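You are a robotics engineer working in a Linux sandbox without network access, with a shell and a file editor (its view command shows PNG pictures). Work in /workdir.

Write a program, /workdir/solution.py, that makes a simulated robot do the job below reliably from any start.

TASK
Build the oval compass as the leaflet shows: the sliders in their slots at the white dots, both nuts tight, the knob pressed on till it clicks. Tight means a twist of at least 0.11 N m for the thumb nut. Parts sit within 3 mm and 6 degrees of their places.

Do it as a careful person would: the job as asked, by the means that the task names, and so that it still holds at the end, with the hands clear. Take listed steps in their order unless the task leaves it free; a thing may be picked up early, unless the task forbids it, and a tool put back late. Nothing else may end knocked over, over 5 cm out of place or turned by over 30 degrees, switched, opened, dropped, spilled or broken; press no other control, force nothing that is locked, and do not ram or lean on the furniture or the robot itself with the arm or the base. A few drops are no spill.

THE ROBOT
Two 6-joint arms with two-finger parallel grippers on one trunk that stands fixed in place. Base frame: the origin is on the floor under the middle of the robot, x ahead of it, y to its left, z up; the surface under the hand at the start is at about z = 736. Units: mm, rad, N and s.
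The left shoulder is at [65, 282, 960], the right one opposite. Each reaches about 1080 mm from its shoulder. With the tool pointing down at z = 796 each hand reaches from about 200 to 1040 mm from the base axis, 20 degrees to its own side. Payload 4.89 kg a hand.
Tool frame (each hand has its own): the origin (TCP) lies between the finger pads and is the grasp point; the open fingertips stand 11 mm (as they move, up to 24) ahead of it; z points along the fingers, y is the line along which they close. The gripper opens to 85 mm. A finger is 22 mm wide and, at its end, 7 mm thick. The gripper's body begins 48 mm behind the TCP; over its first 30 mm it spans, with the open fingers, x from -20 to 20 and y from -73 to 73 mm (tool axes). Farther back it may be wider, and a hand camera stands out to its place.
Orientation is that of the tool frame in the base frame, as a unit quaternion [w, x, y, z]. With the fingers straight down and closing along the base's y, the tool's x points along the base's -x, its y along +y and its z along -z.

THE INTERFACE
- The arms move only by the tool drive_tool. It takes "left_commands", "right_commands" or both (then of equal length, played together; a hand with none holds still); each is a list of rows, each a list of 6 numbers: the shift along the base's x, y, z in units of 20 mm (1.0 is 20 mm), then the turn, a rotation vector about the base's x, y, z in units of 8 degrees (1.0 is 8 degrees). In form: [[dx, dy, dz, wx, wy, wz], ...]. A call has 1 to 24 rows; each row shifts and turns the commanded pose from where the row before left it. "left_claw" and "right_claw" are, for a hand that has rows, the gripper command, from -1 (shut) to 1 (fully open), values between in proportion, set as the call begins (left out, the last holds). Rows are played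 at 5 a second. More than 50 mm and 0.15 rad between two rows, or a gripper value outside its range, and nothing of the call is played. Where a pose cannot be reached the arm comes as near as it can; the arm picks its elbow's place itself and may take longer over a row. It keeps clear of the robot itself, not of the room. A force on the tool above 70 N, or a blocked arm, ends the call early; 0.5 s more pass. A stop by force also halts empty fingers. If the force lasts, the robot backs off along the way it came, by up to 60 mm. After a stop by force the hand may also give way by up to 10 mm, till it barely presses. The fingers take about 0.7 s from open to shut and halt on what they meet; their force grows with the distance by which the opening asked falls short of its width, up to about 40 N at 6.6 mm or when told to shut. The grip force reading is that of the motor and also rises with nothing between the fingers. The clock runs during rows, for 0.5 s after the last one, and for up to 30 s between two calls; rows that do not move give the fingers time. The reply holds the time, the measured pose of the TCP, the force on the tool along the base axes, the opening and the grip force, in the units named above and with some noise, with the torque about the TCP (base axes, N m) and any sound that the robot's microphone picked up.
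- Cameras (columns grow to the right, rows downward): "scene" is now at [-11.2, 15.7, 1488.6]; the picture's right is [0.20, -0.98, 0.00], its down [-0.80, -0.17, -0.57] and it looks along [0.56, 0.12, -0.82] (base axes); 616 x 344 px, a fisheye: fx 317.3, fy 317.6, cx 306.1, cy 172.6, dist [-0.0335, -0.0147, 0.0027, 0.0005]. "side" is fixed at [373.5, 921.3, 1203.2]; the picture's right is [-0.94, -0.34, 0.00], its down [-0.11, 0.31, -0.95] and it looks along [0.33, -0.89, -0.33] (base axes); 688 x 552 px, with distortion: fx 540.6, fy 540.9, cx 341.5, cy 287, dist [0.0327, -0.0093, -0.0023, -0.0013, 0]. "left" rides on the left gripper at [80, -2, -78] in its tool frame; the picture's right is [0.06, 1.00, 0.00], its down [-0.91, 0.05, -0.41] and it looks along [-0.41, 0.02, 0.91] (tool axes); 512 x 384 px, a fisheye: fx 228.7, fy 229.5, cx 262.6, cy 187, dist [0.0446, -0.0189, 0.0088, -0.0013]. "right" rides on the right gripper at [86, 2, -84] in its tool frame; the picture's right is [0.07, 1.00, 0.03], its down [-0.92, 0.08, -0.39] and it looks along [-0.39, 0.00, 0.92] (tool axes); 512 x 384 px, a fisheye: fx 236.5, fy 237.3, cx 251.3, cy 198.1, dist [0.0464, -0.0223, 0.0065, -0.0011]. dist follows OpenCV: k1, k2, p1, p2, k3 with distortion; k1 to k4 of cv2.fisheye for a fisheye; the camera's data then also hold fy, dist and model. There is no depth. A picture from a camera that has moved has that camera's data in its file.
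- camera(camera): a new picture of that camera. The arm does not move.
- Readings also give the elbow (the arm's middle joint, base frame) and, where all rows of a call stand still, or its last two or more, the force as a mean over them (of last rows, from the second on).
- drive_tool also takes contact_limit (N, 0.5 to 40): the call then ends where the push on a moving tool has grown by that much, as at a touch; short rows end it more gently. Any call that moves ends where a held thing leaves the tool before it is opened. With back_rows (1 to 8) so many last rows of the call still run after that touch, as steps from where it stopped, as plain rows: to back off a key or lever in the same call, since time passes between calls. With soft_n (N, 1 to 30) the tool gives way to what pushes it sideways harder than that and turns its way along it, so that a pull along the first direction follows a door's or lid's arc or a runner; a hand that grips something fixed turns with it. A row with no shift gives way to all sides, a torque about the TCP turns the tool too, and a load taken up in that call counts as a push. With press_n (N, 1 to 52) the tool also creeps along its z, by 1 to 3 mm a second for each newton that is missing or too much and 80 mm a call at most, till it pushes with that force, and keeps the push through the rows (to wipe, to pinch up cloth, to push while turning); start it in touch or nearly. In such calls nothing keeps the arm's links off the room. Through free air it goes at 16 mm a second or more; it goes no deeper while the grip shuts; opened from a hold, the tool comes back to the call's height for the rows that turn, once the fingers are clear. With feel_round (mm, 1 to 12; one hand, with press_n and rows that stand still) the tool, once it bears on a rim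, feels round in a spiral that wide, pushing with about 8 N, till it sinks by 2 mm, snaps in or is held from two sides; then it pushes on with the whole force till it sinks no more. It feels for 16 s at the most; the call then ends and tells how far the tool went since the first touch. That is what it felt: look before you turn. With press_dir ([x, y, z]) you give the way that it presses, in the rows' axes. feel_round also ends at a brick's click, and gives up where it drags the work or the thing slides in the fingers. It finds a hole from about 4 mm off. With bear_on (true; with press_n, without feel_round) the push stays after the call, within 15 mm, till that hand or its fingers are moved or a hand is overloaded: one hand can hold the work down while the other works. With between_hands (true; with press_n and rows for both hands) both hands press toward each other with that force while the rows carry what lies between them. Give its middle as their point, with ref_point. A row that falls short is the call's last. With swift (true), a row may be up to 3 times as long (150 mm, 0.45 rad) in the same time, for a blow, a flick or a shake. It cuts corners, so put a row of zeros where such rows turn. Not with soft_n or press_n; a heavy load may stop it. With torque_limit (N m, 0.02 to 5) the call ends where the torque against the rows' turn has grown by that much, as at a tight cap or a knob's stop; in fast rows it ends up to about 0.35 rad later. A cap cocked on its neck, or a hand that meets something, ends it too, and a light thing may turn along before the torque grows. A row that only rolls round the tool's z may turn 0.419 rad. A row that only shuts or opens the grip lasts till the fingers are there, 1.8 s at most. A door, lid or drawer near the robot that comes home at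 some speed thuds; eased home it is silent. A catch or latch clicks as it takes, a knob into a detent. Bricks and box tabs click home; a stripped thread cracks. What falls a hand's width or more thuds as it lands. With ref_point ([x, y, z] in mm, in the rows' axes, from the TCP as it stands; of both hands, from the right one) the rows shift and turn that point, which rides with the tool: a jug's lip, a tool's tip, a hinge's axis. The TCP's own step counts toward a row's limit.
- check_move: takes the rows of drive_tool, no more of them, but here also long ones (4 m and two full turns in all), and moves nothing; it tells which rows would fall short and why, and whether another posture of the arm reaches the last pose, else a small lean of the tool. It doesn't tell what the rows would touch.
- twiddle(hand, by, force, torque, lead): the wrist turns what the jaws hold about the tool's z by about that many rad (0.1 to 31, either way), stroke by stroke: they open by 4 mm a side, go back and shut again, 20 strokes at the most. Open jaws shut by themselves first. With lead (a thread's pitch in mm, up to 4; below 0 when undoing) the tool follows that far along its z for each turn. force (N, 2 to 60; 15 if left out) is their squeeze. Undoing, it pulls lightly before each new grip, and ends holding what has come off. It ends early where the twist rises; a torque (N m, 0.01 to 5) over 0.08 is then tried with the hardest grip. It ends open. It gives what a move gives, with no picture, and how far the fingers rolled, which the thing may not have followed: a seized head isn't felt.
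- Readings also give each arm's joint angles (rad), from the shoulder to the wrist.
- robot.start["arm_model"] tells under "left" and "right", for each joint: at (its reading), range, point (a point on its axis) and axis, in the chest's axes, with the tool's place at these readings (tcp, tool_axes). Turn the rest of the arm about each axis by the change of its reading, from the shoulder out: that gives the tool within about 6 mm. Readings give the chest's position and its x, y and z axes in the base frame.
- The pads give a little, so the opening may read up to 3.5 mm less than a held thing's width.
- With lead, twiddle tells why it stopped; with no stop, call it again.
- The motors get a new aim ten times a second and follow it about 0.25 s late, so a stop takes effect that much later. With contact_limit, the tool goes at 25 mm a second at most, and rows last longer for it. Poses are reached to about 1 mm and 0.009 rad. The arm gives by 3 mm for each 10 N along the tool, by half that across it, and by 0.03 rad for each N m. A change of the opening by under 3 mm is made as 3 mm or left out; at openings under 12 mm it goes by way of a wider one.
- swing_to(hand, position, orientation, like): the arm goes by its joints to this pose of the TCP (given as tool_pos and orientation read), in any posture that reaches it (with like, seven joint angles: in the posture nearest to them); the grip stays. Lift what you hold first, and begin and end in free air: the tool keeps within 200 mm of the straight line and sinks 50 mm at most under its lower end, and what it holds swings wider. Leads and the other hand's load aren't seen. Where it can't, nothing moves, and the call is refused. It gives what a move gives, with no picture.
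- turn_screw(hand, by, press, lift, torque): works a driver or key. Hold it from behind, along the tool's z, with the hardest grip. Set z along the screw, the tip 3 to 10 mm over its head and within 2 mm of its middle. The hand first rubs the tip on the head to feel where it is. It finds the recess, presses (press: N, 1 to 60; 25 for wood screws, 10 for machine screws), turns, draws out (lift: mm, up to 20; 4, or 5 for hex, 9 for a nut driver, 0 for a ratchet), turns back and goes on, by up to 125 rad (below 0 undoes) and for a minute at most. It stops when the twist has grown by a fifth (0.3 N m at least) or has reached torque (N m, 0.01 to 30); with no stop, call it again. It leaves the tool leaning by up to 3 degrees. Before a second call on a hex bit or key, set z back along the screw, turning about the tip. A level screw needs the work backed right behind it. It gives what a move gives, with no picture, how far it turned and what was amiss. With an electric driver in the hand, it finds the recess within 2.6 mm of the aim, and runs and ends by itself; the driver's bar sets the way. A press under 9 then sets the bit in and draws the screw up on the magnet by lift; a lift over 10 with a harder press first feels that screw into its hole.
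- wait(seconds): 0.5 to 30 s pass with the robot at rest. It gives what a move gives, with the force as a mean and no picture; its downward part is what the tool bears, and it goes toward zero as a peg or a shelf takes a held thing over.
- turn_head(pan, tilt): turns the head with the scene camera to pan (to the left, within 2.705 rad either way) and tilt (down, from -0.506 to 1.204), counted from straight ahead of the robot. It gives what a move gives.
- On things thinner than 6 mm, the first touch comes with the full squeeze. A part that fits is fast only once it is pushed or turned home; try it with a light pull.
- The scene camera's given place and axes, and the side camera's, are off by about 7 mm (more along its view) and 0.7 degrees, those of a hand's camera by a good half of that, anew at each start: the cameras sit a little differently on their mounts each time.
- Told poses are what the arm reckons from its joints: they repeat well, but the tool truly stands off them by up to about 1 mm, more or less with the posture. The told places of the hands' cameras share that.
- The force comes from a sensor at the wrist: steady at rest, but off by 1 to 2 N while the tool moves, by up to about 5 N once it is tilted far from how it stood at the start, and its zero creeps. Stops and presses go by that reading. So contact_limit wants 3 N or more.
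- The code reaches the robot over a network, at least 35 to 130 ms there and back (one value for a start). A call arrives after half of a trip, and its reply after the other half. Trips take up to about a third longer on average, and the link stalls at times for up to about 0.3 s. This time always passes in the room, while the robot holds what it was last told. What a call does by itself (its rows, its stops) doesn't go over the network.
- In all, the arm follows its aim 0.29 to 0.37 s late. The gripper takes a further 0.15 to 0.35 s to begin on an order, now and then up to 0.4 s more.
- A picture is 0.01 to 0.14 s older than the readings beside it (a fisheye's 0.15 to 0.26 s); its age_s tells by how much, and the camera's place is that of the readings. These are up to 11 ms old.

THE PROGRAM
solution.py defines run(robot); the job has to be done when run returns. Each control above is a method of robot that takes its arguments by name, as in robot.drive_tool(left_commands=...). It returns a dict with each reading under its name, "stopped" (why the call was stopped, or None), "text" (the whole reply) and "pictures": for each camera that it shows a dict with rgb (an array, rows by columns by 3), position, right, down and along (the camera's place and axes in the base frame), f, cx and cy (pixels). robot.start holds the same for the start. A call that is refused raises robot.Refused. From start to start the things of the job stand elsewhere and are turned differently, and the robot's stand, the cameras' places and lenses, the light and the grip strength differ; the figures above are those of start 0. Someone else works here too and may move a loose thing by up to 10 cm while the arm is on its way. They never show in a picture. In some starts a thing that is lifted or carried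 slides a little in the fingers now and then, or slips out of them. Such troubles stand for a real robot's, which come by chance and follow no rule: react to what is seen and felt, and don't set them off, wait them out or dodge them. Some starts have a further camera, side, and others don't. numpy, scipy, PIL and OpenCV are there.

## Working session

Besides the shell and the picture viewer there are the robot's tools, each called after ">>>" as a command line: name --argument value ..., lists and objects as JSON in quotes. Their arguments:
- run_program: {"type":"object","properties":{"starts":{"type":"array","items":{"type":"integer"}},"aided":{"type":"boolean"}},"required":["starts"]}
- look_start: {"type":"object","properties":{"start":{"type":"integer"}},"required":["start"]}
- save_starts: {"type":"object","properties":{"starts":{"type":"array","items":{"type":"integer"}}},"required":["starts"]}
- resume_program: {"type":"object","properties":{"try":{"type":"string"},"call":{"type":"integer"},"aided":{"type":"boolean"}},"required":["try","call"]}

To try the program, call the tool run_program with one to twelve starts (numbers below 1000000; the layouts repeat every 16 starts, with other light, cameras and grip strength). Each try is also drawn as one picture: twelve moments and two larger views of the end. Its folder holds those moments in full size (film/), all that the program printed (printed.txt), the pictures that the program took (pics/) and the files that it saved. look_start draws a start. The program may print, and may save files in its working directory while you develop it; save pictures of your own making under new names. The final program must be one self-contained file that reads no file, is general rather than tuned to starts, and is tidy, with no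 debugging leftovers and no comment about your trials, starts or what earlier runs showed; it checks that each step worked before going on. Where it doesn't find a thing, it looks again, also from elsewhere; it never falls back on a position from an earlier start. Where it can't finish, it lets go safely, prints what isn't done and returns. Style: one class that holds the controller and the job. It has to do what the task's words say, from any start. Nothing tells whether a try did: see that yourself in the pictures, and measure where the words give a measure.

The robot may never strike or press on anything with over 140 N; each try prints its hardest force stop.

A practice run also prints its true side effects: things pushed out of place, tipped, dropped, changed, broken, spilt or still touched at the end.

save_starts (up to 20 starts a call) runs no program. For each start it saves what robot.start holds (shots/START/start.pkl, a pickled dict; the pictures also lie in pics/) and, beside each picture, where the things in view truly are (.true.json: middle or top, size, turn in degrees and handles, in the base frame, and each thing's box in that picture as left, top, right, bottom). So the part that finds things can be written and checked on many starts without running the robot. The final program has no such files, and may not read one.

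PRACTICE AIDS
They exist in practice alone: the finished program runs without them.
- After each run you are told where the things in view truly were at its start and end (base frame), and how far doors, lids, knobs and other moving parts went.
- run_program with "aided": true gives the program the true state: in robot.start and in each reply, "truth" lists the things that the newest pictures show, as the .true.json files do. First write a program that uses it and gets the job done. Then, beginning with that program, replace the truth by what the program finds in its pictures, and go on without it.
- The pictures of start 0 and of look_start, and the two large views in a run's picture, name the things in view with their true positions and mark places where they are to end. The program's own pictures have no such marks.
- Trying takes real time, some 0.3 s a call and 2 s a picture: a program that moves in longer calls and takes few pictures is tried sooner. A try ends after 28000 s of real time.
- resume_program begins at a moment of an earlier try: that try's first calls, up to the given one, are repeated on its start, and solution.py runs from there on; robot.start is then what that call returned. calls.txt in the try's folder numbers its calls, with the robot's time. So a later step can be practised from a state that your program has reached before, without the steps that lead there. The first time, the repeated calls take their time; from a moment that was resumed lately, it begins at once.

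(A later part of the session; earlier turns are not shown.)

```bash
cd /workdir && sed -n 810,1070p src/d_job.py; cat src/z_debug.py
```

```text
        raise RuntimeError(f"the {part.kind} does not go into its place")

    def nudge(self, part, pose, tips, width):
        """Takes a built-in part with the fingertips at this place on it and slides it to a pose."""
        tools = resized(tips, self.scale) @ twists(180) @ DOWN @ shift(0, 0, -tip_length(width))
        tool = tools[np.abs(roll_of(self.hand, pose @ tools)).argmin()]
        start = shift(part.pose[:2, 3], pose[2, 3]) @ resized(level(part.pose), 0)
        grip = SimpleNamespace(pose=start, tool=tool, width=width * self.scale, gap=width + 10)
        self.grasp(part, grip)
        self.probe(pose @ inv(start) @ self.pose())
        self.let_go()
        part.pose = pose

    # ------------------------------------------------------------ the leaflet's steps

    def lay_out_disc(self):
        """Brings the disc to where both hands can work on it, and calibrates their cameras there."""
        if not self.movable():
            self.survey()
        if self.arm.pose is None:
            self.find(self.arm)
        waiting = list(HANDS)
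        for _ in range(16):
            self.work_place = self.best_work_place()
            hindrances = [part for part in self.movable() if self.hinders(part)]
            if hindrances:
                self.set_aside(hindrances[0])
            elif not np.allclose(self.work_place, self.disc.pose):
                self.slide_disc()
            elif waiting:
                self.calibrate(waiting.pop(waiting.index(self.hand) if self.hand in waiting else 0))
            else:
                return
        raise RuntimeError("the disc does not come to lie where it can be built on")

    def slide_disc(self):
        """Slides the disc to the work place and turns it there, as far as one grip can take it, and
        lays it flat before letting go."""
        expected = carry(self.disc.pose, DOTS)
        grip = self.find(self.disc)
        if length(carry(self.disc.pose, DOTS) - expected).max() > 8:
            return
        start, shares = self.disc.pose, np.linspace(0, 1, 13)[1:]
        shove, yaw = (self.work_place - start)[:3, 3], heading((inv(start) @ self.work_place)[:3, 0])
        poses = ([shift(share * shove) @ start for share in shares]
                 + [shift(shove) @ start @ turn(Z, share * yaw) for share in shares if abs(yaw) > 5])
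        self.pick(self.disc, grip)
        tools = (raised(pose @ grip.tool, LIFT["disc"]) for pose in poses)
        tools = itertools.takewhile(lambda tool: in_reach(self.hand, tool, 0), tools)
        self.move(*tools, step=5, contact_limit=8)
        self.probe(raised(self.pose(), -5), 1.5)
        self.drive([STILL] * 6, press_n=20)
        self.unload()
        self.let_go(grip.gap - grip.width)
        self.chart(self.inspect(np.eye(4)))

    def fit_slider(self, index):
        slider, seat = self.sliders[index], SLIDER_SEATS[index]
        run_in = SLOT_ENTRY - length(seat[:2, 3])
        if not slider.seated:
            self.install(slider, lambda: self.on(self.disc, seat @ shift(run_in, 0, 0)),
                         shift(10, -10, DISC_TOP), DISC_TOP - SLOT_FLOOR)
            self.held, slider.seated = None, True
            self.drive([STILL] * 2, gap=STUD_WIDTH + 14)
            self.close_on(slider, STUD_WIDTH)
            self.probe(shift(-run_in * self.scale * self.on(self.disc, seat)[:3, 0]) @ self.pose(), 3.0)
            self.let_go()
        for tries in range(4):
            views = (self.check(seat @ shift(x, 0, 0)) for x in (-12, 15))
            if (not any(self.see_slider(view, slider, seat) for view in views)
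                    or self.astray(slider, seat) > (run_in - 5) * self.scale and tries > 0):
                slider.seated = False
                raise RuntimeError("the slider is not in its slot")
            if self.astray(slider, seat) < 0.8 + 0.2 * tries:
                return
            self.nudge(slider, self.on(self.disc, seat), shift(0, 0, 12) @ turn(Z, 90), STUD_WIDTH)
        raise RuntimeError("the slider does not stay at its dots")

    def fit_arm(self):
        def seat():
            near, far = (self.on(slider, shift(0, 0, NECK_TOP))[:3, 3] for slider in self.sliders)
            return (shift((near + far) / 2) @ turn(Z, heading(far - near))
                    @ shift(-np.mean(STUD_HOLES) * self.scale, 0, 0))

        if not self.arm.seated:
            if self.retrying:
                self.set_aside(self.arm)
                self.fit_slider(0)
                self.fit_slider(1)
            self.install(self.arm, seat, shift(10, -15, DISC_TOP), STUD_TOP - NECK_TOP)
            self.arm.seated = True
            self.let_go()
        self.true_up()

    def true_up(self):
        """Checks that the sliders stand at their dots, and swings the arm till they do. The pencil,
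        once it is in, shows their error enlarged."""
        marks = [*zip(self.sliders, SLIDER_SEATS), (self.pencil, ARM_SEAT @ shift(PENCIL_HOLE, 0, 0))]
        for tries in range(5):
            self.check(ARM_SEAT @ shift(-10, 0, ARM_TOP))
            if all(self.astray(part, seat) < 1.6 + 0.25 * tries for part, seat in marks if part.seated):
                return
            height, width = (15, KNOB_WIDTH) if self.knob.seated else (9, STUD_WIDTH)
            riders = [(part, inv(self.arm.pose) @ part.pose) for part in self.parts[4:] if part.seated]
            self.nudge(self.arm, self.on(self.disc, ARM_SEAT), shift(PIN, 0, height), width)
            for part, mount in riders:
                part.pose = self.arm.pose @ mount
        raise RuntimeError("the sliders do not stay at their dots")

    def fit_nut(self, index):
        nut, place = self.nuts[index], shift(STUD_HOLES[index], 0, ARM_TOP + THREAD_LENGTH)
        if not nut.seated:
            self.install(nut, lambda: self.on(self.arm, place), ARM_SEAT @ place,
                         STUD_TOP - NECK_TOP - ARM_TOP - THREAD_LENGTH)
            self.held, nut.seated, nut.turns = None, True, 0.0
            self.count_turns(nut, 0.0)
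        elif not nut.fast:
            self.confirm(nut, place)
            self.travel(raised(self.round_nut(nut, 0.0), 22), NUT_WIDTH * self.scale + 10)
            if self.probe(self.round_nut(nut, 0.0)) > 3:
                raise RuntimeError("the fingers met something on their way to the nut")
        if not nut.fast:
            self.run_down(nut)
            self.let_go(8)
        self.true_up()

    def count_turns(self, nut, angle):
        """Follows the nut along its thread as it is turned by this angle."""
        nut.turns += angle / (2 * np.pi)
        left = np.clip(THREAD_LENGTH - nut.turns * THREAD_PITCH, 0, THREAD_LENGTH)
        nut.pose = shift(nut.pose[:2, 3], (ARM_SEAT[2, 3] + ARM_TOP + left) * self.scale)

    def round_nut(self, nut, roll):
        """The tool's pose with the fingers round the nut's head."""
        return self.upright(nut.pose[:3, 3] + (5.5 + tip_length(NUT_WIDTH)) * Z, roll)

    def take_nut(self, nut, roll):
        """Opens round the nut, rolls the wrist to this angle and centres it on the nut."""
        self.unload()
        rows = rolling(roll - roll_of(self.hand, self.pose()))
        self.drive([STILL] + rows, gap=NUT_WIDTH * self.scale + 8)
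        self.align(self.round_nut(nut, roll))

    def stroke(self, nut, angle, twist):
        """Turns the nut by an angle, or till it resists with this twist; tells whether it did. A
        push on it keeps the disc from turning along."""
        width = NUT_WIDTH * self.scale
        self.take_nut(nut, -angle / 2)
        stopped = self.drive([STILL] + rolling(angle), gap=width - 3.5, press_n=8, torque_limit=twist)
        if self.reading("finger_gap") < width - 2.5:
            raise RuntimeError("the jaws did not close on the nut")
        self.count_turns(nut, roll_of(self.hand, self.pose()) + angle / 2)
        return bool(stopped)

    def tighten(self, nut):
        """Turns on in small steps; tells whether the twist at the wrist got high enough."""
        self.take_nut(nut, -1.0)
        self.drive([STILL] * 5, gap=0, press_n=15)
        slack = self.reading("moment")[2]
        for _ in range(20):
            self.drive(rolling(0.035))
            if self.reading("moment")[2] - max(slack, 0) > TIGHT_TWIST:
                self.unload()
                return True
        return False

    def run_down(self, nut):
        """Screws the nut tight. One that binds before it is down is screwed back for a new start."""
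        if not any(self.stroke(nut, STROKE, 0.1) and self.tighten(nut) for _ in range(12)):
            raise RuntimeError("the nut does not get tight")
        if nut.turns * THREAD_PITCH < 0.5 * THREAD_LENGTH:
            for _ in range(int(nut.turns * 2 * np.pi / STROKE) + 1):
                self.stroke(nut, -STROKE, 0.5)
            nut.turns = max(nut.turns, 0.0)
            raise RuntimeError("the nut binds before it is down")
        nut.fast = True

    def fit_knob(self):
        place = shift(PIN, 0, ARM_TOP)
        if not self.knob.seated:
            self.install(self.knob, lambda: self.on(self.arm, place), ARM_SEAT @ place,
                         PIN_TOP - ARM_TOP)
            self.knob.seated = True
            self.let_go()
            self.knob.pose = self.on(self.arm, place)
        for _ in range(3):
            if not self.knob.fast:
                self.confirm(self.knob, place)
                self.press_knob()
        self.true_up()

    def press_knob(self):
        """Presses on the knob with shut fingers, harder each time, till it clicks."""
        top = self.upright(self.on(self.knob, shift(0, 0, KNOB_TOP))[:3, 3] + tip_length(0) * Z)
        self.travel(raised(top, 14), gap=0)
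        self.align(raised(top, 8))
        if not 0.5 < self.probe(raised(top, -5), 1.5) < 10:
            raise RuntimeError("the knob is not on its pin")
        for force in (20, 30, 40, 52):
            if not self.clicked:
                self.drive([STILL] * 6, press_n=force)
        self.unload()
        self.rise(25)
        self.knob.fast = self.clicked

    def fit_pencil(self):
        place = shift(PENCIL_HOLE, 0, ARM_TOP - COLLAR_FOOT)
        if not self.pencil.seated:
            self.install(self.pencil, lambda: self.on(self.arm, place),
                         ARM_SEAT @ shift(40, 0, ARM_TOP), COLLAR_FOOT)
            self.pencil.seated = True
            self.let_go()
            self.pencil.pose = self.on(self.arm, place)
        self.confirm(self.pencil, shift(PENCIL_HOLE - 15, 0, ARM_TOP))
        self.true_up()

    # ------------------------------------------------------------ the job

    def recover(self):
        """Leaves the hand empty and clear of the work. From high up, where its own length or the
        other arm may have stopped it, it goes back over the middle of the table."""
        height = self.pose()[2, 3]
        if height > 150:
            self.move(self.upright(MID_TABLE + max(height, 230) * Z))
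        if self.held and self.held is not self.disc:
            self.put_down()
        elif height <= 150:
            self.let_go()

    def attempt(self, name, step, *arguments):
        """Tries a step till it works, with a new look round now and then; tells whether it did."""
        for tries in range(TRIES + 1):
            self.retrying = tries > 0
            try:
                if self.retrying:
                    self.recover()
                if tries % 5 == 4 and step != self.park:
                    self.survey()
                if tries < TRIES:
                    step(*arguments)
                    return True
            except (RuntimeError, self.robot.Refused) as trouble:
                print(f"{name}: {trouble}")
        return False

    def build(self):
        steps = [("disc", self.lay_out_disc), ("first slider", self.fit_slider, 0),
                 ("second slider", self.fit_slider, 1), ("arm", self.fit_arm),
                 ("first nut", self.fit_nut, 0), ("second nut", self.fit_nut, 1),
                 ("knob", self.fit_knob), ("pencil", self.fit_pencil)]
        self.attempt("making room", self.park)
        self.hand = HANDS[1]
        while steps and self.attempt(*steps[0]):
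            del steps[0]
        self.attempt("hands clear", self.park)
        undone = [step[0] for step in steps] or ["the knob's click"] * (not self.knob.fast)
        print("Not done: " + ", ".join(undone) if undone else "The compass is built.")


def run(robot):
    CompassBuilder(robot).build()


CHAOS=()
OVER=85
import pickle, time, traceback, gzip
np.set_printoptions(suppress=True)
NAMES={'disc':'slotted disc','slider':'stud slider','arm':'drawing arm','nut':'thumb nut','knob':'guide knob','pencil':'collared pencil'}
def fmt(x):
    if isinstance(x,SimpleNamespace):
        if hasattr(x,'kind'): return x.kind
        if hasattr(x,'rest'): return f"grip(lean {180-angle_between(x.tool[:3,2],Z):.0f} cost {x.cost:.1f} direct {getattr(x,'direct',None)} at {carry(x.tool,24*Z).round(1)})"
        if hasattr(x,'score'): return f"sight({x.score:.2f} {x.place.round()})"
        if hasattr(x,'rgb'): return f"v{x.n}"
        return 'ns'
    if isinstance(x,np.ndarray):
        if x.shape==(4,4): return f"<{x[:3,3].round(1)} h{heading(x[:3,0]):.1f} t{angle_between(x[:3,2],Z):.1f}>"
        return str(x.round(1)) if x.size<8 else 'arr'
    if isinstance(x,(tuple,list)): return '('+', '.join(map(fmt,x))+')' if len(x)<7 else f'[{len(x)}]'
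    if isinstance(x,float): return f'{x:.2f}'
    return 'fn' if callable(x) else str(x)
def errs(s): return fmt([float(s.astray(p,q)) for p,q in [*zip(s.sliders,SLIDER_SEATS),(s.pencil,ARM_SEAT@shift(PENCIL_HOLE,0,0))] if p.seated])+f' disc h{heading(s.disc.pose[:3,0]):.1f}'
class Spy:
    def __init__(s,r): s.r=r; s.start=r.start; s.Refused=r.Refused; s.n=0; s.truth=[]
    def __getattr__(s,k):
        def f(**kw):
            out=getattr(s.r,k)(**kw); s.n+=1
            if k=='camera': s.truth=out.get('truth') or []; s.pic=out['pictures'][kw['camera']]
            return out
        return f
class Debug(CompassBuilder):
    depth=0; nv=0; logf=None
    def log(s,*a):
        if Debug.logf is None: Debug.logf=open('log.txt','w')
        print(f"{s.robot.n:3d} {s.state['time']:5.0f}",' '*s.depth,*a,file=Debug.logf,flush=True)
    def versus(s,part):
        if part.pose is None: return f'{part.kind} None'
        c=np.vstack(s.bodies(part.kind)); lo=c.min(0)*(1,1,0); m=carry(part.pose,(lo+c.max(0))/2)+s.table[s.hand]*Z
        ts=[t for t in s.robot.truth if t['name']==NAMES[part.kind]]
        if not ts: return f'{part.kind} {fmt(part.pose)}'
        t=min(ts,key=lambda t:length(m-t['centre']))
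        return f"{part.kind} {fmt(part.pose)} ERR {(m-t['centre']).round(1)} true yaw {t['yaw']} tilt {t['tilt']}"
    def snap(s):
        v=super().snap(); v.n=Debug.nv; Debug.nv+=1
        pic=dict(s.robot.pic); pic['rgb']=cv2.imencode('.png',np.asarray(pic['rgb'],np.uint8))[1]
        pickle.dump(dict(pic=pic,hand=s.hand,state={k:x for k,x in s.state.items() if k!='pictures'},truth=s.robot.truth,call=s.robot.n,
            me={k:(x.astype(np.uint16) if k=='heights' else x) for k,x in vars(s).items() if k not in('robot','state','depth')}),gzip.open(f'v{v.n:03d}.pkl','wb',1))
        s.log(f'snap v{v.n}',s.hand,fmt(s.pose())); return v
    def drive(s,rows,gap=None,**k):
        try:
            if CHAOS and s.held and s.held.kind in CHAOS and not k and len(rows)>5:
                if not hasattr(Debug,'rng'): Debug.rng=np.random.default_rng(int(abs(s.robot.start['pictures']['left']['f'])*1000)); Debug.done=[]
                xy=s.held.pose[:2,3]+20*np.cumsum(np.array(rows)[:,:2],0)
                ok=[j for j in range(1,len(rows)-3) if length(xy[j]-s.disc.pose[:2,3])<OVER and length(xy[j]-xy[0])>3]
                if ok and not any(p is s.held for p in Debug.done) and Debug.rng.random()<0.5:
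                    Debug.done.append(s.held); i=int(Debug.rng.choice(ok)); print('CHAOS',s.held.kind,s.robot.n)
                    super().drive(rows[:i]); super().drive(rows[i:i+4],s.reading('finger_gap')+5); super().drive([STILL]*2,0); rows=rows[i+4:]+[STILL]
            return super().drive(rows,gap,**k)
        finally:
            if k or s.state['stopped'] or s.state.get('heard') or gap==0: s.log('drive',len(rows),gap and round(gap,1),k,fmt(s.pose()),'F',s.reading('ft_force'),'M',s.reading('moment')[2],'gap',s.reading('finger_gap'),(s.state['stopped'] or '')[:70],s.state.get('heard') or '')
def spy(name,after=None):
    def f(s,*a,**k):
        s.depth+=1
        try: out=getattr(CompassBuilder,name)(s,*a,**k)
        except RuntimeError as e:
            s.depth-=1; s.log(name,fmt(a),'RAISED',e); raise
        s.depth-=1; s.log(name,fmt(a),'->',fmt(out),after(s,*a) if after else ''); return out
    setattr(Debug,name,f)
for n in 'choose_grip probe insert put_down nudge tighten true_up lay_out_disc fit_slider fit_arm fit_nut fit_knob fit_pencil sight_part recover grasp best_work_place set_aside slide_disc confirm stroke free_spot shove'.split(): spy(n)
spy('fit'); spy('align',lambda s,p:f'off {s.off_by(p):.2f}')
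spy('measure',lambda s,p,*a:s.versus(p)); spy('see_disc',lambda s,v:s.versus(s.disc))
spy('see_slider',lambda s,v,p,*a:s.versus(p)+errs(s)); spy('see_arm',lambda s,v:s.versus(s.arm)+errs(s))
spy('see_held',lambda s,*v:s.versus(s.held))
spy('calibrate',lambda s,h:f"{s.mount[h][:3,3].round(2)} {(cv2.Rodrigues(s.mount[h][:3,:3])[0].ravel()*100).round(2)} table {s.table[h]:.2f} k {s.scale:.4f} ")
spy('survey',lambda s:'\n      '+'\n      '.join(s.versus(p) for p in s.parts))
def run(robot):
    t=time.time(); b=Debug(Spy(robot))
    try: b.build()
    except Exception: b.log(traceback.format_exc()); print('CRASH',traceback.format_exc()[-300:])
    finally: print('views',Debug.nv,'real',round(time.time()-t),'cpu',round(time.process_time()))
```

```bash
cd /workdir && cat src/a_geometry.py
```

```text
"""Builds the oval compass: disc, two sliders, drawing arm, two nuts, knob and pencil.

Lengths are in mm and poses are 4 x 4 matrices. The parts' shapes are given for a kit of
scale 1; the scale of the kit at hand is measured on the disc's white dots.
"""
import itertools
from contextlib import suppress
from operator import itemgetter
from types import SimpleNamespace

import cv2
import numpy as np
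from numpy.linalg import inv
from scipy import ndimage
from scipy.optimize import least_squares
from scipy.spatial import cKDTree
from scipy.spatial.transform import Rotation

HANDS = ("left", "right")
SIDE = {"left": 1.0, "right": -1.0}
X, Y, Z = np.eye(3)
DOWN = np.diag([-1.0, 1.0, -1.0, 1.0])
first = itemgetter(0)


# ---------------------------------------------------------------- geometry

def shift(*offset):
    pose = np.eye(4)
    pose[:3, 3] = np.hstack(offset)
    return pose


def spin(rotation_vector):
    pose = np.eye(4)
    pose[:3, :3] = cv2.Rodrigues(np.asarray(rotation_vector, float))[0]
    return pose


def turn(axis, degrees):
    return spin(axis * np.radians(degrees))


def raised(pose, height):
    return shift(0, 0, height) @ pose


def resized(pose, scale):
    return shift(pose[:3, 3] * (scale - 1)) @ pose


def carry(pose, points):
    return np.asarray(points, float) @ pose[:3, :3].T + pose[:3, 3]


def carry_each(poses, points):
    return np.asarray(points, float) @ poses[:, :3, :3].transpose(0, 2, 1) + poses[:, None, :3, 3]


def length(vectors):
    return np.linalg.norm(vectors, axis=-1)


def unit(vectors):
    return vectors / (length(vectors)[..., None] + 1e-12)


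def wrap(degrees, period=360.0):
    return (degrees + period / 2) % period - period / 2


def heading(vector):
    return np.degrees(np.arctan2(vector[1], vector[0]))


def angle_between(u, v):
    return np.degrees(np.arccos(np.clip(np.sum(unit(u) * unit(v), axis=-1), -1, 1)))


def level(pose):
    """The pose with its place and heading kept and its lean taken out."""
    return shift(pose[:3, 3]) @ turn(Z, heading(pose[:3, 0]))


def twists(step):
    return np.array([turn(Z, angle) for angle in range(0, 360, step)])


def passing_distance(points, start, ends):
    """How near, seen from above, each line from the start to one of the ends comes to the points."""
    lines, offsets = (ends - start)[..., None, :2], (points - start[..., None, :])[..., :2]
    shares = np.clip(np.sum(offsets * lines, -1) / (np.sum(lines ** 2, -1) + 1e-9), 0, 1)
    return length(offsets - shares[..., None] * lines).min(-1)


def circle(radius, z, x=0.0, count=32):
    angles = np.arange(count) * 2 * np.pi / count
    return np.c_[x + radius * np.cos(angles), radius * np.sin(angles), np.full(count, z)]


def turned(*profile, x=0.0):
    """A convex body of revolution, from (radius, height) pairs."""
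    return np.vstack([circle(radius, z, x) for radius, z in profile])


def block(quarter, low, high):
    """A convex prism, from the corners of one quarter of its outline."""
    return np.array([(sx * x, sy * y, z) for x, y in quarter
                     for sx in (-1, 1) for sy in (-1, 1) for z in (low, high)], float)


# ---------------------------------------------------------------- the kit

DISC_RADIUS, PLATFORM_RADIUS, SLOT_FLOOR, DISC_TOP, SLOT_ENTRY = 78.0, 55.5, 8.0, 16.0, 71.5
DOTS = np.array([(-14, -40, DISC_TOP), (14, -40, DISC_TOP),
                 (30, -14, DISC_TOP), (30, 14, DISC_TOP)])
NECK_TOP, STUD_TOP, ARM_TOP, PIN_TOP = 8.5, 28.5, 6.0, 17.0
NUT_TOP, KNOB_TOP, COLLAR_FOOT, PENCIL_IN_HOLDER = 14.0, 24.0, 21.0, 14.5
STUD_WIDTH, NUT_WIDTH, KNOB_WIDTH = 6.0, 24.6, 18.0
STUD_HOLES, PIN, PENCIL_HOLE = (-72.5, -22.5), 17.5, 72.5
THREAD_LENGTH, THREAD_PITCH = 6.0, 1.0

# Places on the disc. A slider's x points out of its slot.
SLIDER_SEATS = (shift(0, -40, SLOT_FLOOR) @ turn(Z, -90), shift(30, 0, SLOT_FLOOR))


def swung(degrees):
    """The arm's pose on the disc when it is swung by this much from where the leaflet has it."""
    bearing = heading((30, 40)) - degrees
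    return (shift(0, -50 * np.sin(np.radians(bearing)), SLOT_FLOOR + NECK_TOP) @ turn(Z, bearing)
            @ shift(-STUD_HOLES[0], 0, 0))


ARM_SEAT = swung(0)

# Each part is a union of convex bodies; its origin is the middle of its underside.
BODIES = {
    "disc": [np.vstack([circle(DISC_RADIUS, z, count=96) for z in (2, SLOT_FLOOR)]),
             turned((PLATFORM_RADIUS, SLOT_FLOOR), (PLATFORM_RADIUS, DISC_TOP))],
    "slider": [block([(14, 6), (10, 8)], 0, 4.2), block([(14, 2.6), (10, 4.6)], 4.2, NECK_TOP),
               turned((3, NECK_TOP), (3, 27), (1.9, STUD_TOP))],
    "arm": [block([(84.5, 11)], 0, ARM_TOP), turned((3, ARM_TOP), (3, 15.5), (1.8, PIN_TOP), x=PIN)],
    "nut": [turned((7, 0), (7, 4.5)), turned((12.45, 4.5), (12.45, NUT_TOP))],
    "knob": [turned((9, 0), (9, 21), (5.5, KNOB_TOP))],
    "pencil": [turned((3.5, 33), (3.5, 76)), turned((7.6, COLLAR_FOOT), (7.6, 33)),
               turned((0.3, 0), (3.5, 12), (3.5, COLLAR_FOOT))],
}
# How many of its bodies make a part's outline, and the least and most area that its colour covers.
OUTLINED = {"disc": 1, "slider": 3, "arm": 2, "nut": 2, "knob": 1, "pencil": 2}
AREA = {"slider": (140, 800), "arm": (900, 6000), "nut": (170, 900), "knob": (140, 750),
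        "pencil": (60, 1100)}
# The kind that a part is most easily taken for, and how much brighter than the table it looks.
RIVAL = {"slider": "nut", "nut": "slider"}
SHINE = {"slider": (0.3, 9), "nut": (-9, 0.1)}
# Rims of the holes that show dark.
HOLES = {
    "arm": [circle(3.4, ARM_TOP, x) for x in STUD_HOLES] + [circle(3.9, ARM_TOP, PENCIL_HOLE)],
    "nut": [circle(3.2, NUT_TOP)],
}
# The ways in which a part can rest, the upright one first.
RESTS = {
    "disc": [np.eye(4)],
    "slider": [np.eye(4), shift(0, 0, 8.7) @ turn(X, 102), shift(0, 0, 14) @ turn(Y, 90)],
    "arm": [shift(0, 0, height) @ turn(X, roll)
            for height, roll in ((0, 0), (11, 90), (11, -90), (12.4, 131), (12.4, -131))],
    "nut": [np.eye(4), shift(0, 0, 12.4) @ turn(Y, 90), shift(0, 0, NUT_TOP) @ turn(Y, 180)],
    "knob": [np.eye(4), shift(0, 0, 9) @ turn(Y, 90), shift(0, 0, KNOB_TOP) @ turn(Y, 180)],
    "pencil": [shift(0, 0, PENCIL_IN_HOLDER), shift(0, 0, 10.7) @ turn(Y, 95.5)],
}
# Further ways in which it can rest on the disc: on the rim, on the top, or with an edge in a slot.
PERCHES = {kind: [raised(rest, height) for rest in RESTS[kind] for height in (SLOT_FLOOR, DISC_TOP)]
           for kind in ("slider", "nut", "knob", "pencil")}
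PERCHES["slider"] += [shift(0, 0, 13.9) @ turn(X, 51), shift(0, 0, 15.3) @ turn(X, 70)]
# The turn about its own z after which a part counts as the same.
SYMMETRY = {"disc": 360, "slider": 180, "arm": 360, "nut": 15, "knob": 15, "pencil": 15}


def shape(kind, scale):
    """The bodies that make a part's outline."""
    return [body * scale for body in BODIES[kind][:OUTLINED[kind]]]


def coloured(kind, scale):
    """The bodies that have the colour by which a part is told."""
    return [turned((4.2, 33), (4.2, 76)) * scale] if kind == "pencil" else shape(kind, scale)


def middle_of(kind):
    corners = np.vstack(coloured(kind, 1))
    return (corners.min(0) + corners.max(0)) / 2


def holds(point, angles, width, depth, face=(11, 0), floor=1.0, cost=0.0, play=12.0, cants=(0,)):
    """Ways to hold a part: the jaws open by `play` more than its `width` and close on `point`,
    with their tips up to `depth` beyond it and no lower on the part than `floor`. What they close
    on reaches as far aside and up from the point as `face` says. With a cant, the part is put down
    leaning by that much, and rights itself."""
    return [SimpleNamespace(point=np.array(point, float), angle=angle, width=width, depth=depth,
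                            face=face, floor=floor, cost=cost + 0.4 * abs(cant), play=play, cant=cant)
            for angle in angles for cant in cants]


HOLDS = {
    "disc": sum((holds(carry(turn(Z, angle), (0, 31.5, DISC_TOP)), (angle, angle + 180), 50.5, 5.5,
                       floor=9.5, play=5.5) for angle in (0, 90, 180, 270)), []),
    "slider": (holds((0, 0, 19), (0, 180), STUD_WIDTH, 7.5, (0, 6), floor=5.5)
               + holds((0, 0, 21), (90, 270), STUD_WIDTH, 9.5, (0, 4), floor=9, cost=12)
               + holds((0, 0, 10.5), (90, 270), 28, 4, (0, 0), cost=12, cants=(22, -22))),
    "arm": sum((holds((x, 0, ARM_TOP), (0, 180), 22, 5, cost=abs(x + 10) / 8)
                for x in range(-70, 71, 15)), []),
    "nut": holds((0, 0, 9), (0, 180), NUT_WIDTH, 4, (3, 4), cants=(0, 22, -22)),
    "knob": holds((0, 0, 14), (0, 180), KNOB_WIDTH, 6, (2, 5)),
    "pencil": (holds((0, 0, 53), (0, 180), 7, 17, (1, 11), floor=35)
               + holds((0, 0, 44), (0, 180), 7, 8, (1, 14), floor=35, cost=7)
               + holds((0, 0, 27), (0, 180), 15.2, 5, (2, 0), floor=35, cost=5)),
}


# ---------------------------------------------------------------- the robot's build

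TABLE_GUESS = 738.0
LEFT_SHOULDER = np.array([60.0, 420.0, 960.0 - TABLE_GUESS])
HAND_LENGTH, WRIST_OFFSET, WRIST_LINK, ARM_REACH, ROLL_REACH = 242.0, 134.0, 100.0, 797.0, 2.85
STIFFNESS = 2.8  # N for each mm that the arm gives along the tool


def tip_length(gap):
    """How far the fingertips stand ahead of the TCP at this opening."""
    return float(np.interp(gap, (0, 12, 25, 40, 60, 85), (24.2, 24.5, 24.0, 22.6, 18.9, 11.2)))


def gripper_bodies(gap):
    """Fingers, linkages and palm as convex bodies in the tool frame."""
    inner, tip = gap / 2, tip_length(gap)
    finger = [(11, inner, tip), (11, inner + 7.5, tip), (11, inner + 14, tip - 8),
              (11, inner + 16, tip - 23), (11, inner, tip - 38), (12, inner + 18, tip - 38)]
    linkage = [(14, inner, tip - 38), (14, inner + 22, tip - 38), (14, inner + 42, tip - 50),
               (20, inner, tip - 50), (20, min(inner + 55, 75), -55), (20, 0, -55)]
    bodies = [np.array([(sx * x, sy * y, z) for x, y, z in body for sx in (-1, 0, 1)], float)
              for body in (finger, linkage) for sy in (-1, 1)]
    return bodies + [np.vstack([block([(20, 45)], -78, -48), block([(30, 60)], -80, -70)])]


def hand_points(gap):
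    """Points that span the gripper, its camera and the wrist, in the tool frame."""
    camera = [(x, y, z) for x in (65, 87, 108) for y in (-22, 0, 22) for z in (-68, -108)]
    wrist = [circle(radius, z, count=10) for radius, z in ((42, -85), (45, -150), (60, -242))]
    return np.vstack(gripper_bodies(gap) + wrist + [camera])


def clears_table(poses):
    """Whether at all these tool poses everything behind the fingers stays off the table."""
    points = hand_points(30)
    return carry_each(poses, points[points[:, 2] < 0])[..., 2].min() > 8


def wrist_axes(hand, places, aheads):
    """For tools at these places that point these ways: the tool's x and y at zero roll, the end
    of the forearm as seen from the shoulder, and the normal of the plane that the arm bends in."""
    wrist = places - HAND_LENGTH * aheads - LEFT_SHOULDER * (1, SIDE[hand], 1)
    offset = np.arcsin(WRIST_OFFSET / np.maximum(length(wrist[..., :2]), WRIST_OFFSET))
    bearing = np.arctan2(wrist[..., 1], wrist[..., 0]) + SIDE[hand] * offset
    normal = np.stack([-np.sin(bearing), np.cos(bearing), 0 * bearing], -1)
    x = unit(np.cross(normal, aheads))
    return x, np.cross(aheads, x), wrist + WRIST_LINK * x + SIDE[hand] * WRIST_OFFSET * normal, normal


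def roll_of(hand, poses):
    x, y, _, _ = wrist_axes(hand, poses[..., :3, 3], poses[..., :3, 2])
    return np.arctan2(np.sum(poses[..., :3, 0] * y, -1), np.sum(poses[..., :3, 0] * x, -1))


def in_reach(hand, poses, headroom=40.0):
    """Whether the arm takes these tool poses with ease, with its wrist well over the table and
    away from the other arm."""
    aheads = poses[..., :3, 2]
    _, _, forearm, normal = wrist_axes(hand, poses[..., :3, 3], aheads)
    return ((length(forearm + headroom * Z) < ARM_REACH) & (length(forearm[..., :2]) > 280)
            & (forearm[..., 2] + LEFT_SHOULDER[2] > 140) & (np.abs(roll_of(hand, poses)) < ROLL_REACH)
            & (np.abs(np.sum(aheads * normal, -1)) < 0.8) & (aheads[..., 2] < -0.3)
            & (SIDE[hand] * (poses[..., 1, 3] - HAND_LENGTH * aheads[..., 1]) > -360))


def overreach(hand, poses):
    """For each tool pose, the level step by which it lies beyond the arm's length."""
    forearm = wrist_axes(hand, poses[:, :3, 3], poses[:, :3, 2])[2]
    excess = length(forearm[:, :2]) - np.sqrt(ARM_REACH ** 2 - forearm[:, 2] ** 2)
    return unit(forearm * (X + Y)) * np.maximum(excess, 0)[:, None]


def reaches_down(hand, places):
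    """Whether the hand can work at these places with its fingers straight down."""
    poses = np.tile(DOWN, np.shape(places)[:-1] + (1, 1))
    poses[..., :3, 3] = places * (X + Y) + 60 * Z
    return in_reach(hand, poses)


def way(hand, start, end, count):
    """Poses on a straight way between two, on which the wrist's roll stays within its range."""
    shares = np.linspace(0, 1, count + 1)[:, None]
    places, aheads = (start[:3, i] + shares * (end[:3, i] - start[:3, i]) for i in (3, 2))
    rolls = roll_of(hand, start) * (1 - shares) + roll_of(hand, end) * shares
    x, y, _, _ = wrist_axes(hand, places, unit(aheads))
    x = x * np.cos(rolls) + y * np.sin(rolls)
    poses = np.tile(np.eye(4), (count + 1, 1, 1))
    poses[:, :3] = np.stack([x, np.cross(unit(aheads), x), unit(aheads), places], -1)
    return poses


def rows_between(hand, start, end, step):
    """The rows of drive_tool that lead from one pose to another, `step` mm at most in each."""
    count = max(1, int(np.ceil(length(end[:3, 3] - start[:3, 3]) / step)))
    while True:
        poses = way(hand, start, end, count)
        turns = Rotation.from_matrix(poses[1:, :3, :3] @ poses[:-1, :3, :3].transpose(0, 2, 1))
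        if turns.magnitude().max() < 0.145:
            shifts = np.diff(poses[:, :3, 3], axis=0)
            return np.c_[shifts / 20, turns.as_rotvec(degrees=True) / 8].tolist()
        count += 1


def rolling(angle):
    """The rows that roll an upright tool about its own z by this angle, in rad."""
    count = max(1, int(np.ceil(abs(angle) / 0.4)))
    return [[0, 0, 0, 0, 0, -np.degrees(angle / count) / 8]] * count
```

```bash
cd /workdir && cat src/c_search.py; cat runs/051_start348/printed.txt; cat runs/051_start352/printed.txt; grep -n "row 23" runs/051_start348/log.txt runs/051_start352/log.txt | cut -c1-330
```

```text
# ---------------------------------------------------------------- finding things

def overlap(view, bodies, patch):
    """How well the bodies' outline covers a patch of pixels once their middles coincide (from 0
    to 1), and by how many pixels it has to shift for that."""
    corners = [project(view, body) for body in bodies]
    origin = np.vstack(corners).min(0) - 2
    width, height = np.minimum(np.vstack(corners).max(0) - origin + 3, 600).astype(int)
    canvas = np.zeros((height, width), np.uint8)
    for points in corners:
        points = points - origin + 0.4 * unit(points.mean(0) - points)
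        cv2.fillConvexPoly(canvas, cv2.convexHull(np.round(points * 8).astype(np.int32)), 1, shift=3)
    moments = cv2.moments(canvas)
    offset = patch.mean(0) - origin - np.array([moments["m10"], moments["m01"]]) / moments["m00"]
    cells = np.clip(np.round(patch - origin - offset).astype(int), 0, (width - 1, height - 1))
    shared = canvas[cells[:, 1], cells[:, 0]].sum(dtype=float)
    return shared / (moments["m00"] + len(patch) - shared), offset


def surroundings(patch):
    around = patch + 5 * unit(patch - patch.mean(0))
    return around[cKDTree(patch).query(around)[0] > 2]


def guess_poses(view, patch, kind, scale):
    """For each way in which a part of this kind can rest: how well it explains the patch, and in
    what pose. The best comes first."""
    bodies, middle = coloured(kind, scale), middle_of(kind) * scale
    bearing = heading(np.linalg.eigh(np.cov(at_height(view, patch, 8)[:, :2].T))[1][:, 1])
    shine = np.median(view.shine[patch[:, 1], patch[:, 0]])
    doubt = 0.4 * abs(shine - np.clip(shine, *SHINE.get(kind, (-9, 9))))
    perches = PERCHES.get(kind, []) if sample(view.teal, surroundings(patch)).mean() > 0.35 else []
    guesses = []
    for rest in (resized(rest, scale) for rest in RESTS[kind] + perches):
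        height = carry(rest, middle)[2]
        spot = at_height(view, patch.mean(0), height)
        is_round = SYMMETRY[kind] < 90 and abs(rest[2, 2]) > 0.9
        poses = [shift(spot) @ turn(Z, bearing + angle) @ shift(-carry(rest, middle)) @ rest
                 for angle in range(0, 1 if is_round else 360, 15)]
        score, offset, pose = max(((*overlap(view, [carry(pose, body) for body in bodies], patch), pose)
                                   for pose in poses), key=first)
        better_spot = at_height(view, patch.mean(0) + offset, height)
        guesses.append((score - doubt, shift(better_spot - spot) @ pose))
    return sorted(guesses, key=first, reverse=True)


def sightings(view, kind, scale, hidden=()):
    """The ways in which patches of the view may be a part of this kind. Each has a score, a pose,
    the place of the part's middle in that pose, and all poses that are likely for its patch."""
    collar = view.masks["nut"][0] & (kind == "pencil")
    ground = np.maximum(view.table | view.teal | collar, 0.5 * view.masks["arm"][0])
    shown = view.clear & ~grow(draw(view, hidden), 1)
    found = []
    for mask in view.masks[kind]:
        solid = grow(grow(grow(mask & shown, 1), -2), 1)
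        for patch in patches(ndimage.binary_fill_holes(solid), 25):
            distance = length(at_height(view, patch.mean(0), 8) - view.pose[:3, 3])
            if (not AREA[kind][0] < len(patch) * (distance / view.focal[0]) ** 2 < AREA[kind][1]
                    or sample(mask, patch).mean() < 0.6):
                continue
            guesses = guess_poses(view, patch, kind, scale)
            guesses = [guess for guess in guesses if in_zone(guess[1][:3, 3])]
            if not guesses or kind in RIVAL and (
                    guess_poses(view, patch, RIVAL[kind], scale)[0][0] > guesses[0][0] + 0.03):
                continue
            apart = min(1.0, 0.4 + sample(ground, surroundings(patch)).mean())
            guesses = [guess for guess in guesses if guess[0] > guesses[0][0] - 0.2]
            found += [SimpleNamespace(score=apart * score + 0.04 * (pose[2, 2] > 0.9), pose=pose,
                                      place=carry(pose, middle_of(kind) * scale),
                                      guesses=[other for _, other in guesses])
                      for score, pose in guesses]
    return found


def bore_evidence(view, pose, scale):
    """Above zero where a knob in this pose shows a dark bore in its foot, or none in its top."""
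    facing = unit(view.pose[:3, 3] - pose[:3, 3]) @ pose[:3, 2]
    rings = [carry(pose, circle(radius, KNOB_TOP * (facing > 0)) * scale) for radius in (1.2, 5)]
    middle, around = sample(view.tint[..., 2], project(view, np.array(rings))).mean(1)
    return -facing * (max(around - middle, 0) - 0.1 * facing ** 2)


def in_zone(places):
    """Whether these places lie on the part of the table that is the kit's."""
    return np.all((places[..., :2] > (330, -480)) & (places[..., :2] < (1170, 480)), axis=-1)


def meeting_point(eyes, places):
    """The point nearest to the lines of sight from these eyes through these places."""
    across = [np.eye(3) - np.outer(ray, ray) for ray in unit(np.subtract(places, eyes))]
    pull = 1e-4 * np.eye(3)
    return np.linalg.solve(sum(across) + pull, sum(map(np.dot, across, eyes)) + pull @ places[-1])


def sight_disc(view):
    """The likeliest teal circle of the disc's size: its middle, its scale and how much of it shows."""
    pixels = project(view, CELLS + SLOT_FLOOR * Z)
    teal, table = sample(view.teal, pixels), sample(view.table, pixels)
    spread = CELL * np.hypot(*np.mgrid[-22:23, -22:23])
    inner, ring = (np.float32(zone / zone.sum()) for zone in (spread < 74, np.abs(spread - 98) < 10))
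    votes = cv2.filter2D(teal - 2 * table, -1, inner) + cv2.filter2D(0.3 * table - teal, -1, ring)
    centre = CELLS[np.unravel_index(votes.argmax(), votes.shape)]
    radii, spokes = np.arange(50, 105, 0.5), circle(1, 0, count=120)
    lines = project(view, centre + SLOT_FLOOR * Z + spokes[:, None] * radii[:, None])
    ends = (sample(view.teal, lines)[:, :-10] > 0.5) & (sample(view.table, lines)[:, 10:] > 0.5)
    edge = (centre + spokes * (ends * radii[:-10]).max(1)[:, None])[ends.any(1), :2]
    if len(edge) < 25:
        return SimpleNamespace(score=0.0)
    fit = least_squares(lambda c: length(edge - c[:2]) - c[2], np.r_[centre[:2], DISC_RADIUS],
                        loss="cauchy")
    scale = fit.x[2] / DISC_RADIUS
    return SimpleNamespace(score=votes.max() * np.mean(np.abs(fit.fun) < 3) * (abs(scale - 1) < 0.18),
                           place=np.r_[fit.x[:2], 0], scale=scale)


def sight_dots(view, centre):
    """The pixels at the middles of the white dots that show whole on a disc at this place."""
    grey = view.rgb @ np.float32([0.3, 0.59, 0.11])
    dots = []
    for patch in patches(~view.teal, 8):
        if len(patch) > 400:
            continue
        flat = at_height(view, patch, DISC_TOP)[:, :2]
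        radii = 2 * np.sqrt(np.abs(np.linalg.eigvalsh(np.cov(flat.T))))
        if radii[0] < 2 or radii[1] > 5.8 or not 22 < length(flat.mean(0) - centre[:2]) < 54:
            continue
        spot = np.zeros_like(view.teal)
        spot[patch[:, 1], patch[:, 0]] = True
        near, ring = grow(spot, 1), grow(spot, 3) & ~grow(spot, 1)
        low, high = np.median(grey[ring]), np.percentile(grey[spot], 80)
        if high > 1.1 * low and view.teal[ring].mean() > 0.9:
            weights = np.clip(((grey[near] - low) / (high - low) - 0.2) / 0.6, 0, 1)
            dots.append(weights @ np.argwhere(near)[:, ::-1] / weights.sum())
    return np.reshape(dots, (-1, 2))


def fit_dots(pose, dots, scale):
    """The disc's pose, near this one, at which its dots lie at these places. It stays as it is
    where fewer than two of them fit."""
    places = np.r_[(dots - pose[:3, 3])[:, :2] @ (1, 1j), 0]
    pattern = np.r_[DOTS[:, :2] @ (scale, 1j * scale), 0]
    misses = np.abs(np.exp(1j * np.radians(np.arange(360)))[:, None, None] * pattern - places[:, None])
    best = misses[np.minimum(misses.min(2), 5).sum(1).argmin()]
    fits = best.min(1) < 2
    if fits.sum() < 3:
        return pose
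    places, pattern = places[fits], pattern[best.argmin(1)][fits]
    angle = np.angle(np.sum((places - places.mean()) * (pattern - pattern.mean()).conj()))
    centre = places.mean() - np.exp(1j * angle) * pattern.mean()
    return shift(pose[:3, 3] + (centre.real, centre.imag, 0)) @ spin(angle * Z)


def fit_slots(view, pose, scale, hidden):
    """The disc's pose, turned a little from this one, at which its two free slots show darkest
    against their lips."""
    lips = [carry(turn(Z, slot), [(radius, side * width, DISC_TOP) for radius in range(16, 53)])
            for width in (5.6, 4.4) for slot in (90, 180) for side in (1, -1)]
    angles = np.linspace(-5, 5, 101)
    poses = pose @ [turn(Z, angle) for angle in angles]
    pixels = project(view, carry_each(poses, scale * np.vstack(lips))).reshape(len(poses), 2, -1, 2)
    shows = sample(view.clear & ~grow(draw(view, hidden), 3), pixels).min((0, 1)) > 0.9
    lip, slot = sample(view.tint[..., 2], pixels).transpose(1, 0, 2)
    return poses[np.argmax((lip - slot) @ shows - 0.2 * np.abs(angles))]


def fit_mount(views):
    """From views of the disc: how the camera truly sits against its told pose, where the dots are
    (in the frame of the told poses) and how many sightings of them agree with that."""
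    marks, seen = [], []
    for view in views:
        disc = sight_disc(view)
        for pixel in sight_dots(view, disc.place) if disc.score > 0.3 else ():
            place = at_height(view, pixel, DISC_TOP)
            same = [i for i, mark in enumerate(marks) if length(place - disc.place - mark[0]) < 10]
            if not same:
                marks.append((place - disc.place, carry(view.told @ inv(view.pose), place)))
            seen.append((inv(view.told), (same + [len(marks) - 1])[0], pixel))
    if len(seen) < 6:
        return np.eye(4), np.zeros((0, 3)), 0.0
    into_camera, which, pixels = (np.array(column) for column in zip(*seen))
    lens = SimpleNamespace(**vars(views[0]))
    guess = np.r_[np.zeros(6), np.ravel([mark[1] for mark in marks])]
    slack = np.r_[[5] * 3, [0.008] * 3, [50] * 3 * len(marks)]

    def misses(values):
        lens.pose = shift(values[:3]) @ spin(values[3:6])
        dots = np.c_[values[6:].reshape(-1, 3), np.ones(len(marks))][which]
        local = np.einsum("nij,nj->ni", into_camera, dots)[:, :3]
        return np.r_[(project(lens, local) - pixels).ravel(), 0.15 * (values - guess) / slack]

    fit = least_squares(misses, guess, x_scale=slack, loss="soft_l1", f_scale=0.5)
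    fit = least_squares(misses, fit.x, x_scale=slack, loss="cauchy", f_scale=0.3)
    good = length(misses(fit.x)[:pixels.size].reshape(-1, 2)) < 0.7
    sure = np.bincount(which[good], minlength=len(marks)) >= 4
    return lens.pose, fit.x[6:].reshape(-1, 3)[sure], good.mean()


# ---------------------------------------------------------------- room to move

CELL, MAP_CORNER = 5.0, np.array([250.0, -600.0])
CELLS = np.dstack([*(np.mgrid[:200, :240] * CELL + MAP_CORNER[:, None, None]), np.zeros((200, 240))])
LEVELS = np.float32([0, 6, 12, 18, 25, 33, 42, 52, 65, 80, 100, 125, 160, 200, 320])
LOOSE_HEIGHT = LEVELS[6]  # of a thing that has come to lie where the table was bare
CEILING = np.where(CELLS[..., 0] < 850, LEVELS[-3], LEVELS[-1])  # only the leaflet, behind, is taller


def heights_seen(views, known):
    """How high things other than the `known` bodies can at most stand on each cell of the table:
    where a line of sight ends on the bare table, there is nothing on it."""
    places = CELLS + LEVELS[:, None, None, None] * Z
    free = places[..., 2] == LEVELS[-1]
    for view in views:
        bare = grow(grow(view.table | grow(draw(view, known), 4) & view.clear, 1), -3)
        free |= sample(bare, project(view, places)) > 0.5
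    return np.minimum(LEVELS[free.argmax(0)], CEILING)


def with_bodies(heights, bodies):
    heights = heights.copy()
    for body in bodies:
        corners = np.round((body[:, :2] - MAP_CORNER)[:, ::-1] / CELL * 8).astype(np.int32)
        covered = cv2.fillConvexPoly(np.zeros_like(heights), cv2.convexHull(corners), 1, shift=3)
        heights = np.maximum(heights, covered * np.float32(body[:, 2].max()))
    return heights


def tops(heights, margin, places):
    """The height of what stands within the margin of each of these places."""
    kernel = cv2.getStructuringElement(cv2.MORPH_ELLIPSE, (2 * int(margin / CELL) + 1,) * 2)
    cells = np.clip(np.round((places[..., :2] - MAP_CORNER) / CELL).astype(int), 0,
                    np.subtract(heights.shape, 1))
    return cv2.dilate(heights, kernel)[cells[..., 0], cells[..., 1]]


def depths_in(heights, margin, poses, points):
    """How deep each point, at each pose, lies under the top of what stands within the margin."""
    places = carry_each(poses, points)
    return tops(heights, margin, places) - places[..., 2]


def detour(hand, heights, margin, poses):
    """A straight way, bent so that it passes over less of what stands on the table."""
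    shares = np.linspace(0, 1, len(poses))
    aside = unit(np.cross(Z, (poses[-1] - poses[0])[:3, 3]))
    bends = np.array([np.interp(shares, (0, peak, 1), (0, size, 0))[:, None] * aside
                      for peak in (0.2, 0.5, 0.8) for size in range(-150, 151, 15)])
    ways = np.tile(poses, (len(bends), 1, 1, 1))
    ways[..., :3, 3] += bends
    toil = 8 + tops(heights, margin, ways[..., :3, 3]) + 500 * ~in_reach(hand, ways)
    return ways[np.argmin(toil.mean(1) * length(np.diff(ways[..., :3, 3], axis=1)).sum(1))]


def crowding(heights, poses, points, margins=(0, 10, 20)):
    """A cost for each pose that grows the nearer its points come to what stands on the table."""
    return sum(weight * length(np.clip(depths_in(heights, margin, poses, points), 0, 15))
               for margin, weight in zip(margins, (1.0, 0.25, 0.08)))


def effort(hand, heights, poses, gap):
    """What speaks against each of these tool poses; infinite where it is out of reach."""
    costs = crowding(heights, poses, hand_points(gap)) + 1.5 * roll_of(hand, poses) ** 2
    return np.where(in_reach(hand, poses), costs, np.inf)


disc: a move ended early: stopped in row 23 (left hand): the force on the tool passed its limit at 136 N (the readings are from after the stop); the commanded pose is now the measured one
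The compass is built.
views 75 real 870 cpu 30
disc: the slider left the fingers
disc: a move ended early: stopped in row 23 (left hand): the force on the tool passed its limit at 70 N (the readings are from after the stop); the commanded pose is now the measured one
The compass is built.
views 73 real 857 cpu 28
runs/051_start348/log.txt:68: 59   137    drive 86 None {'contact_limit': 8} <[575.1 169.1  38.1] h141.4 t179.5> F [-6.3, -0.7, 9.7] M 0.03 gap 42.5 stopped in row 23 (left hand): the force on the tool passed its limit  
runs/051_start348/log.txt:69: 59   137   slide_disc () RAISED a move ended early: stopped in row 23 (left hand): the force on the tool passed its limit at 136 N (the readings are from after the stop); the commanded pose is now the measured one
runs/051_start348/log.txt:70: 59   137  lay_out_disc () RAISED a move ended early: stopped in row 23 (left hand): the force on the tool passed its limit at 136 N (the readings are from after the stop); the commanded pose is now the measured one
runs/051_start352/log.txt:76: 68   158    drive 74 None {'contact_limit': 8} <[682.2  71.7  38.5] h-137.2 t179.9> F [-3.1, -1.7, 6.5] M 0.06 gap 43.7 stopped in row 23 (left hand): the force on the tool passed its limit  
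runs/051_start352/log.txt:77: 68   158   slide_disc () RAISED a move ended early: stopped in row 23 (left hand): the force on the tool passed its limit at 70 N (the readings are from after the stop); the commanded pose is now the measured one
runs/051_start352/log.txt:78: 68   158  lay_out_disc () RAISED a move ended early: stopped in row 23 (left hand): the force on the tool passed its limit at 70 N (the readings are from after the stop); the commanded pose is now the measured one
```

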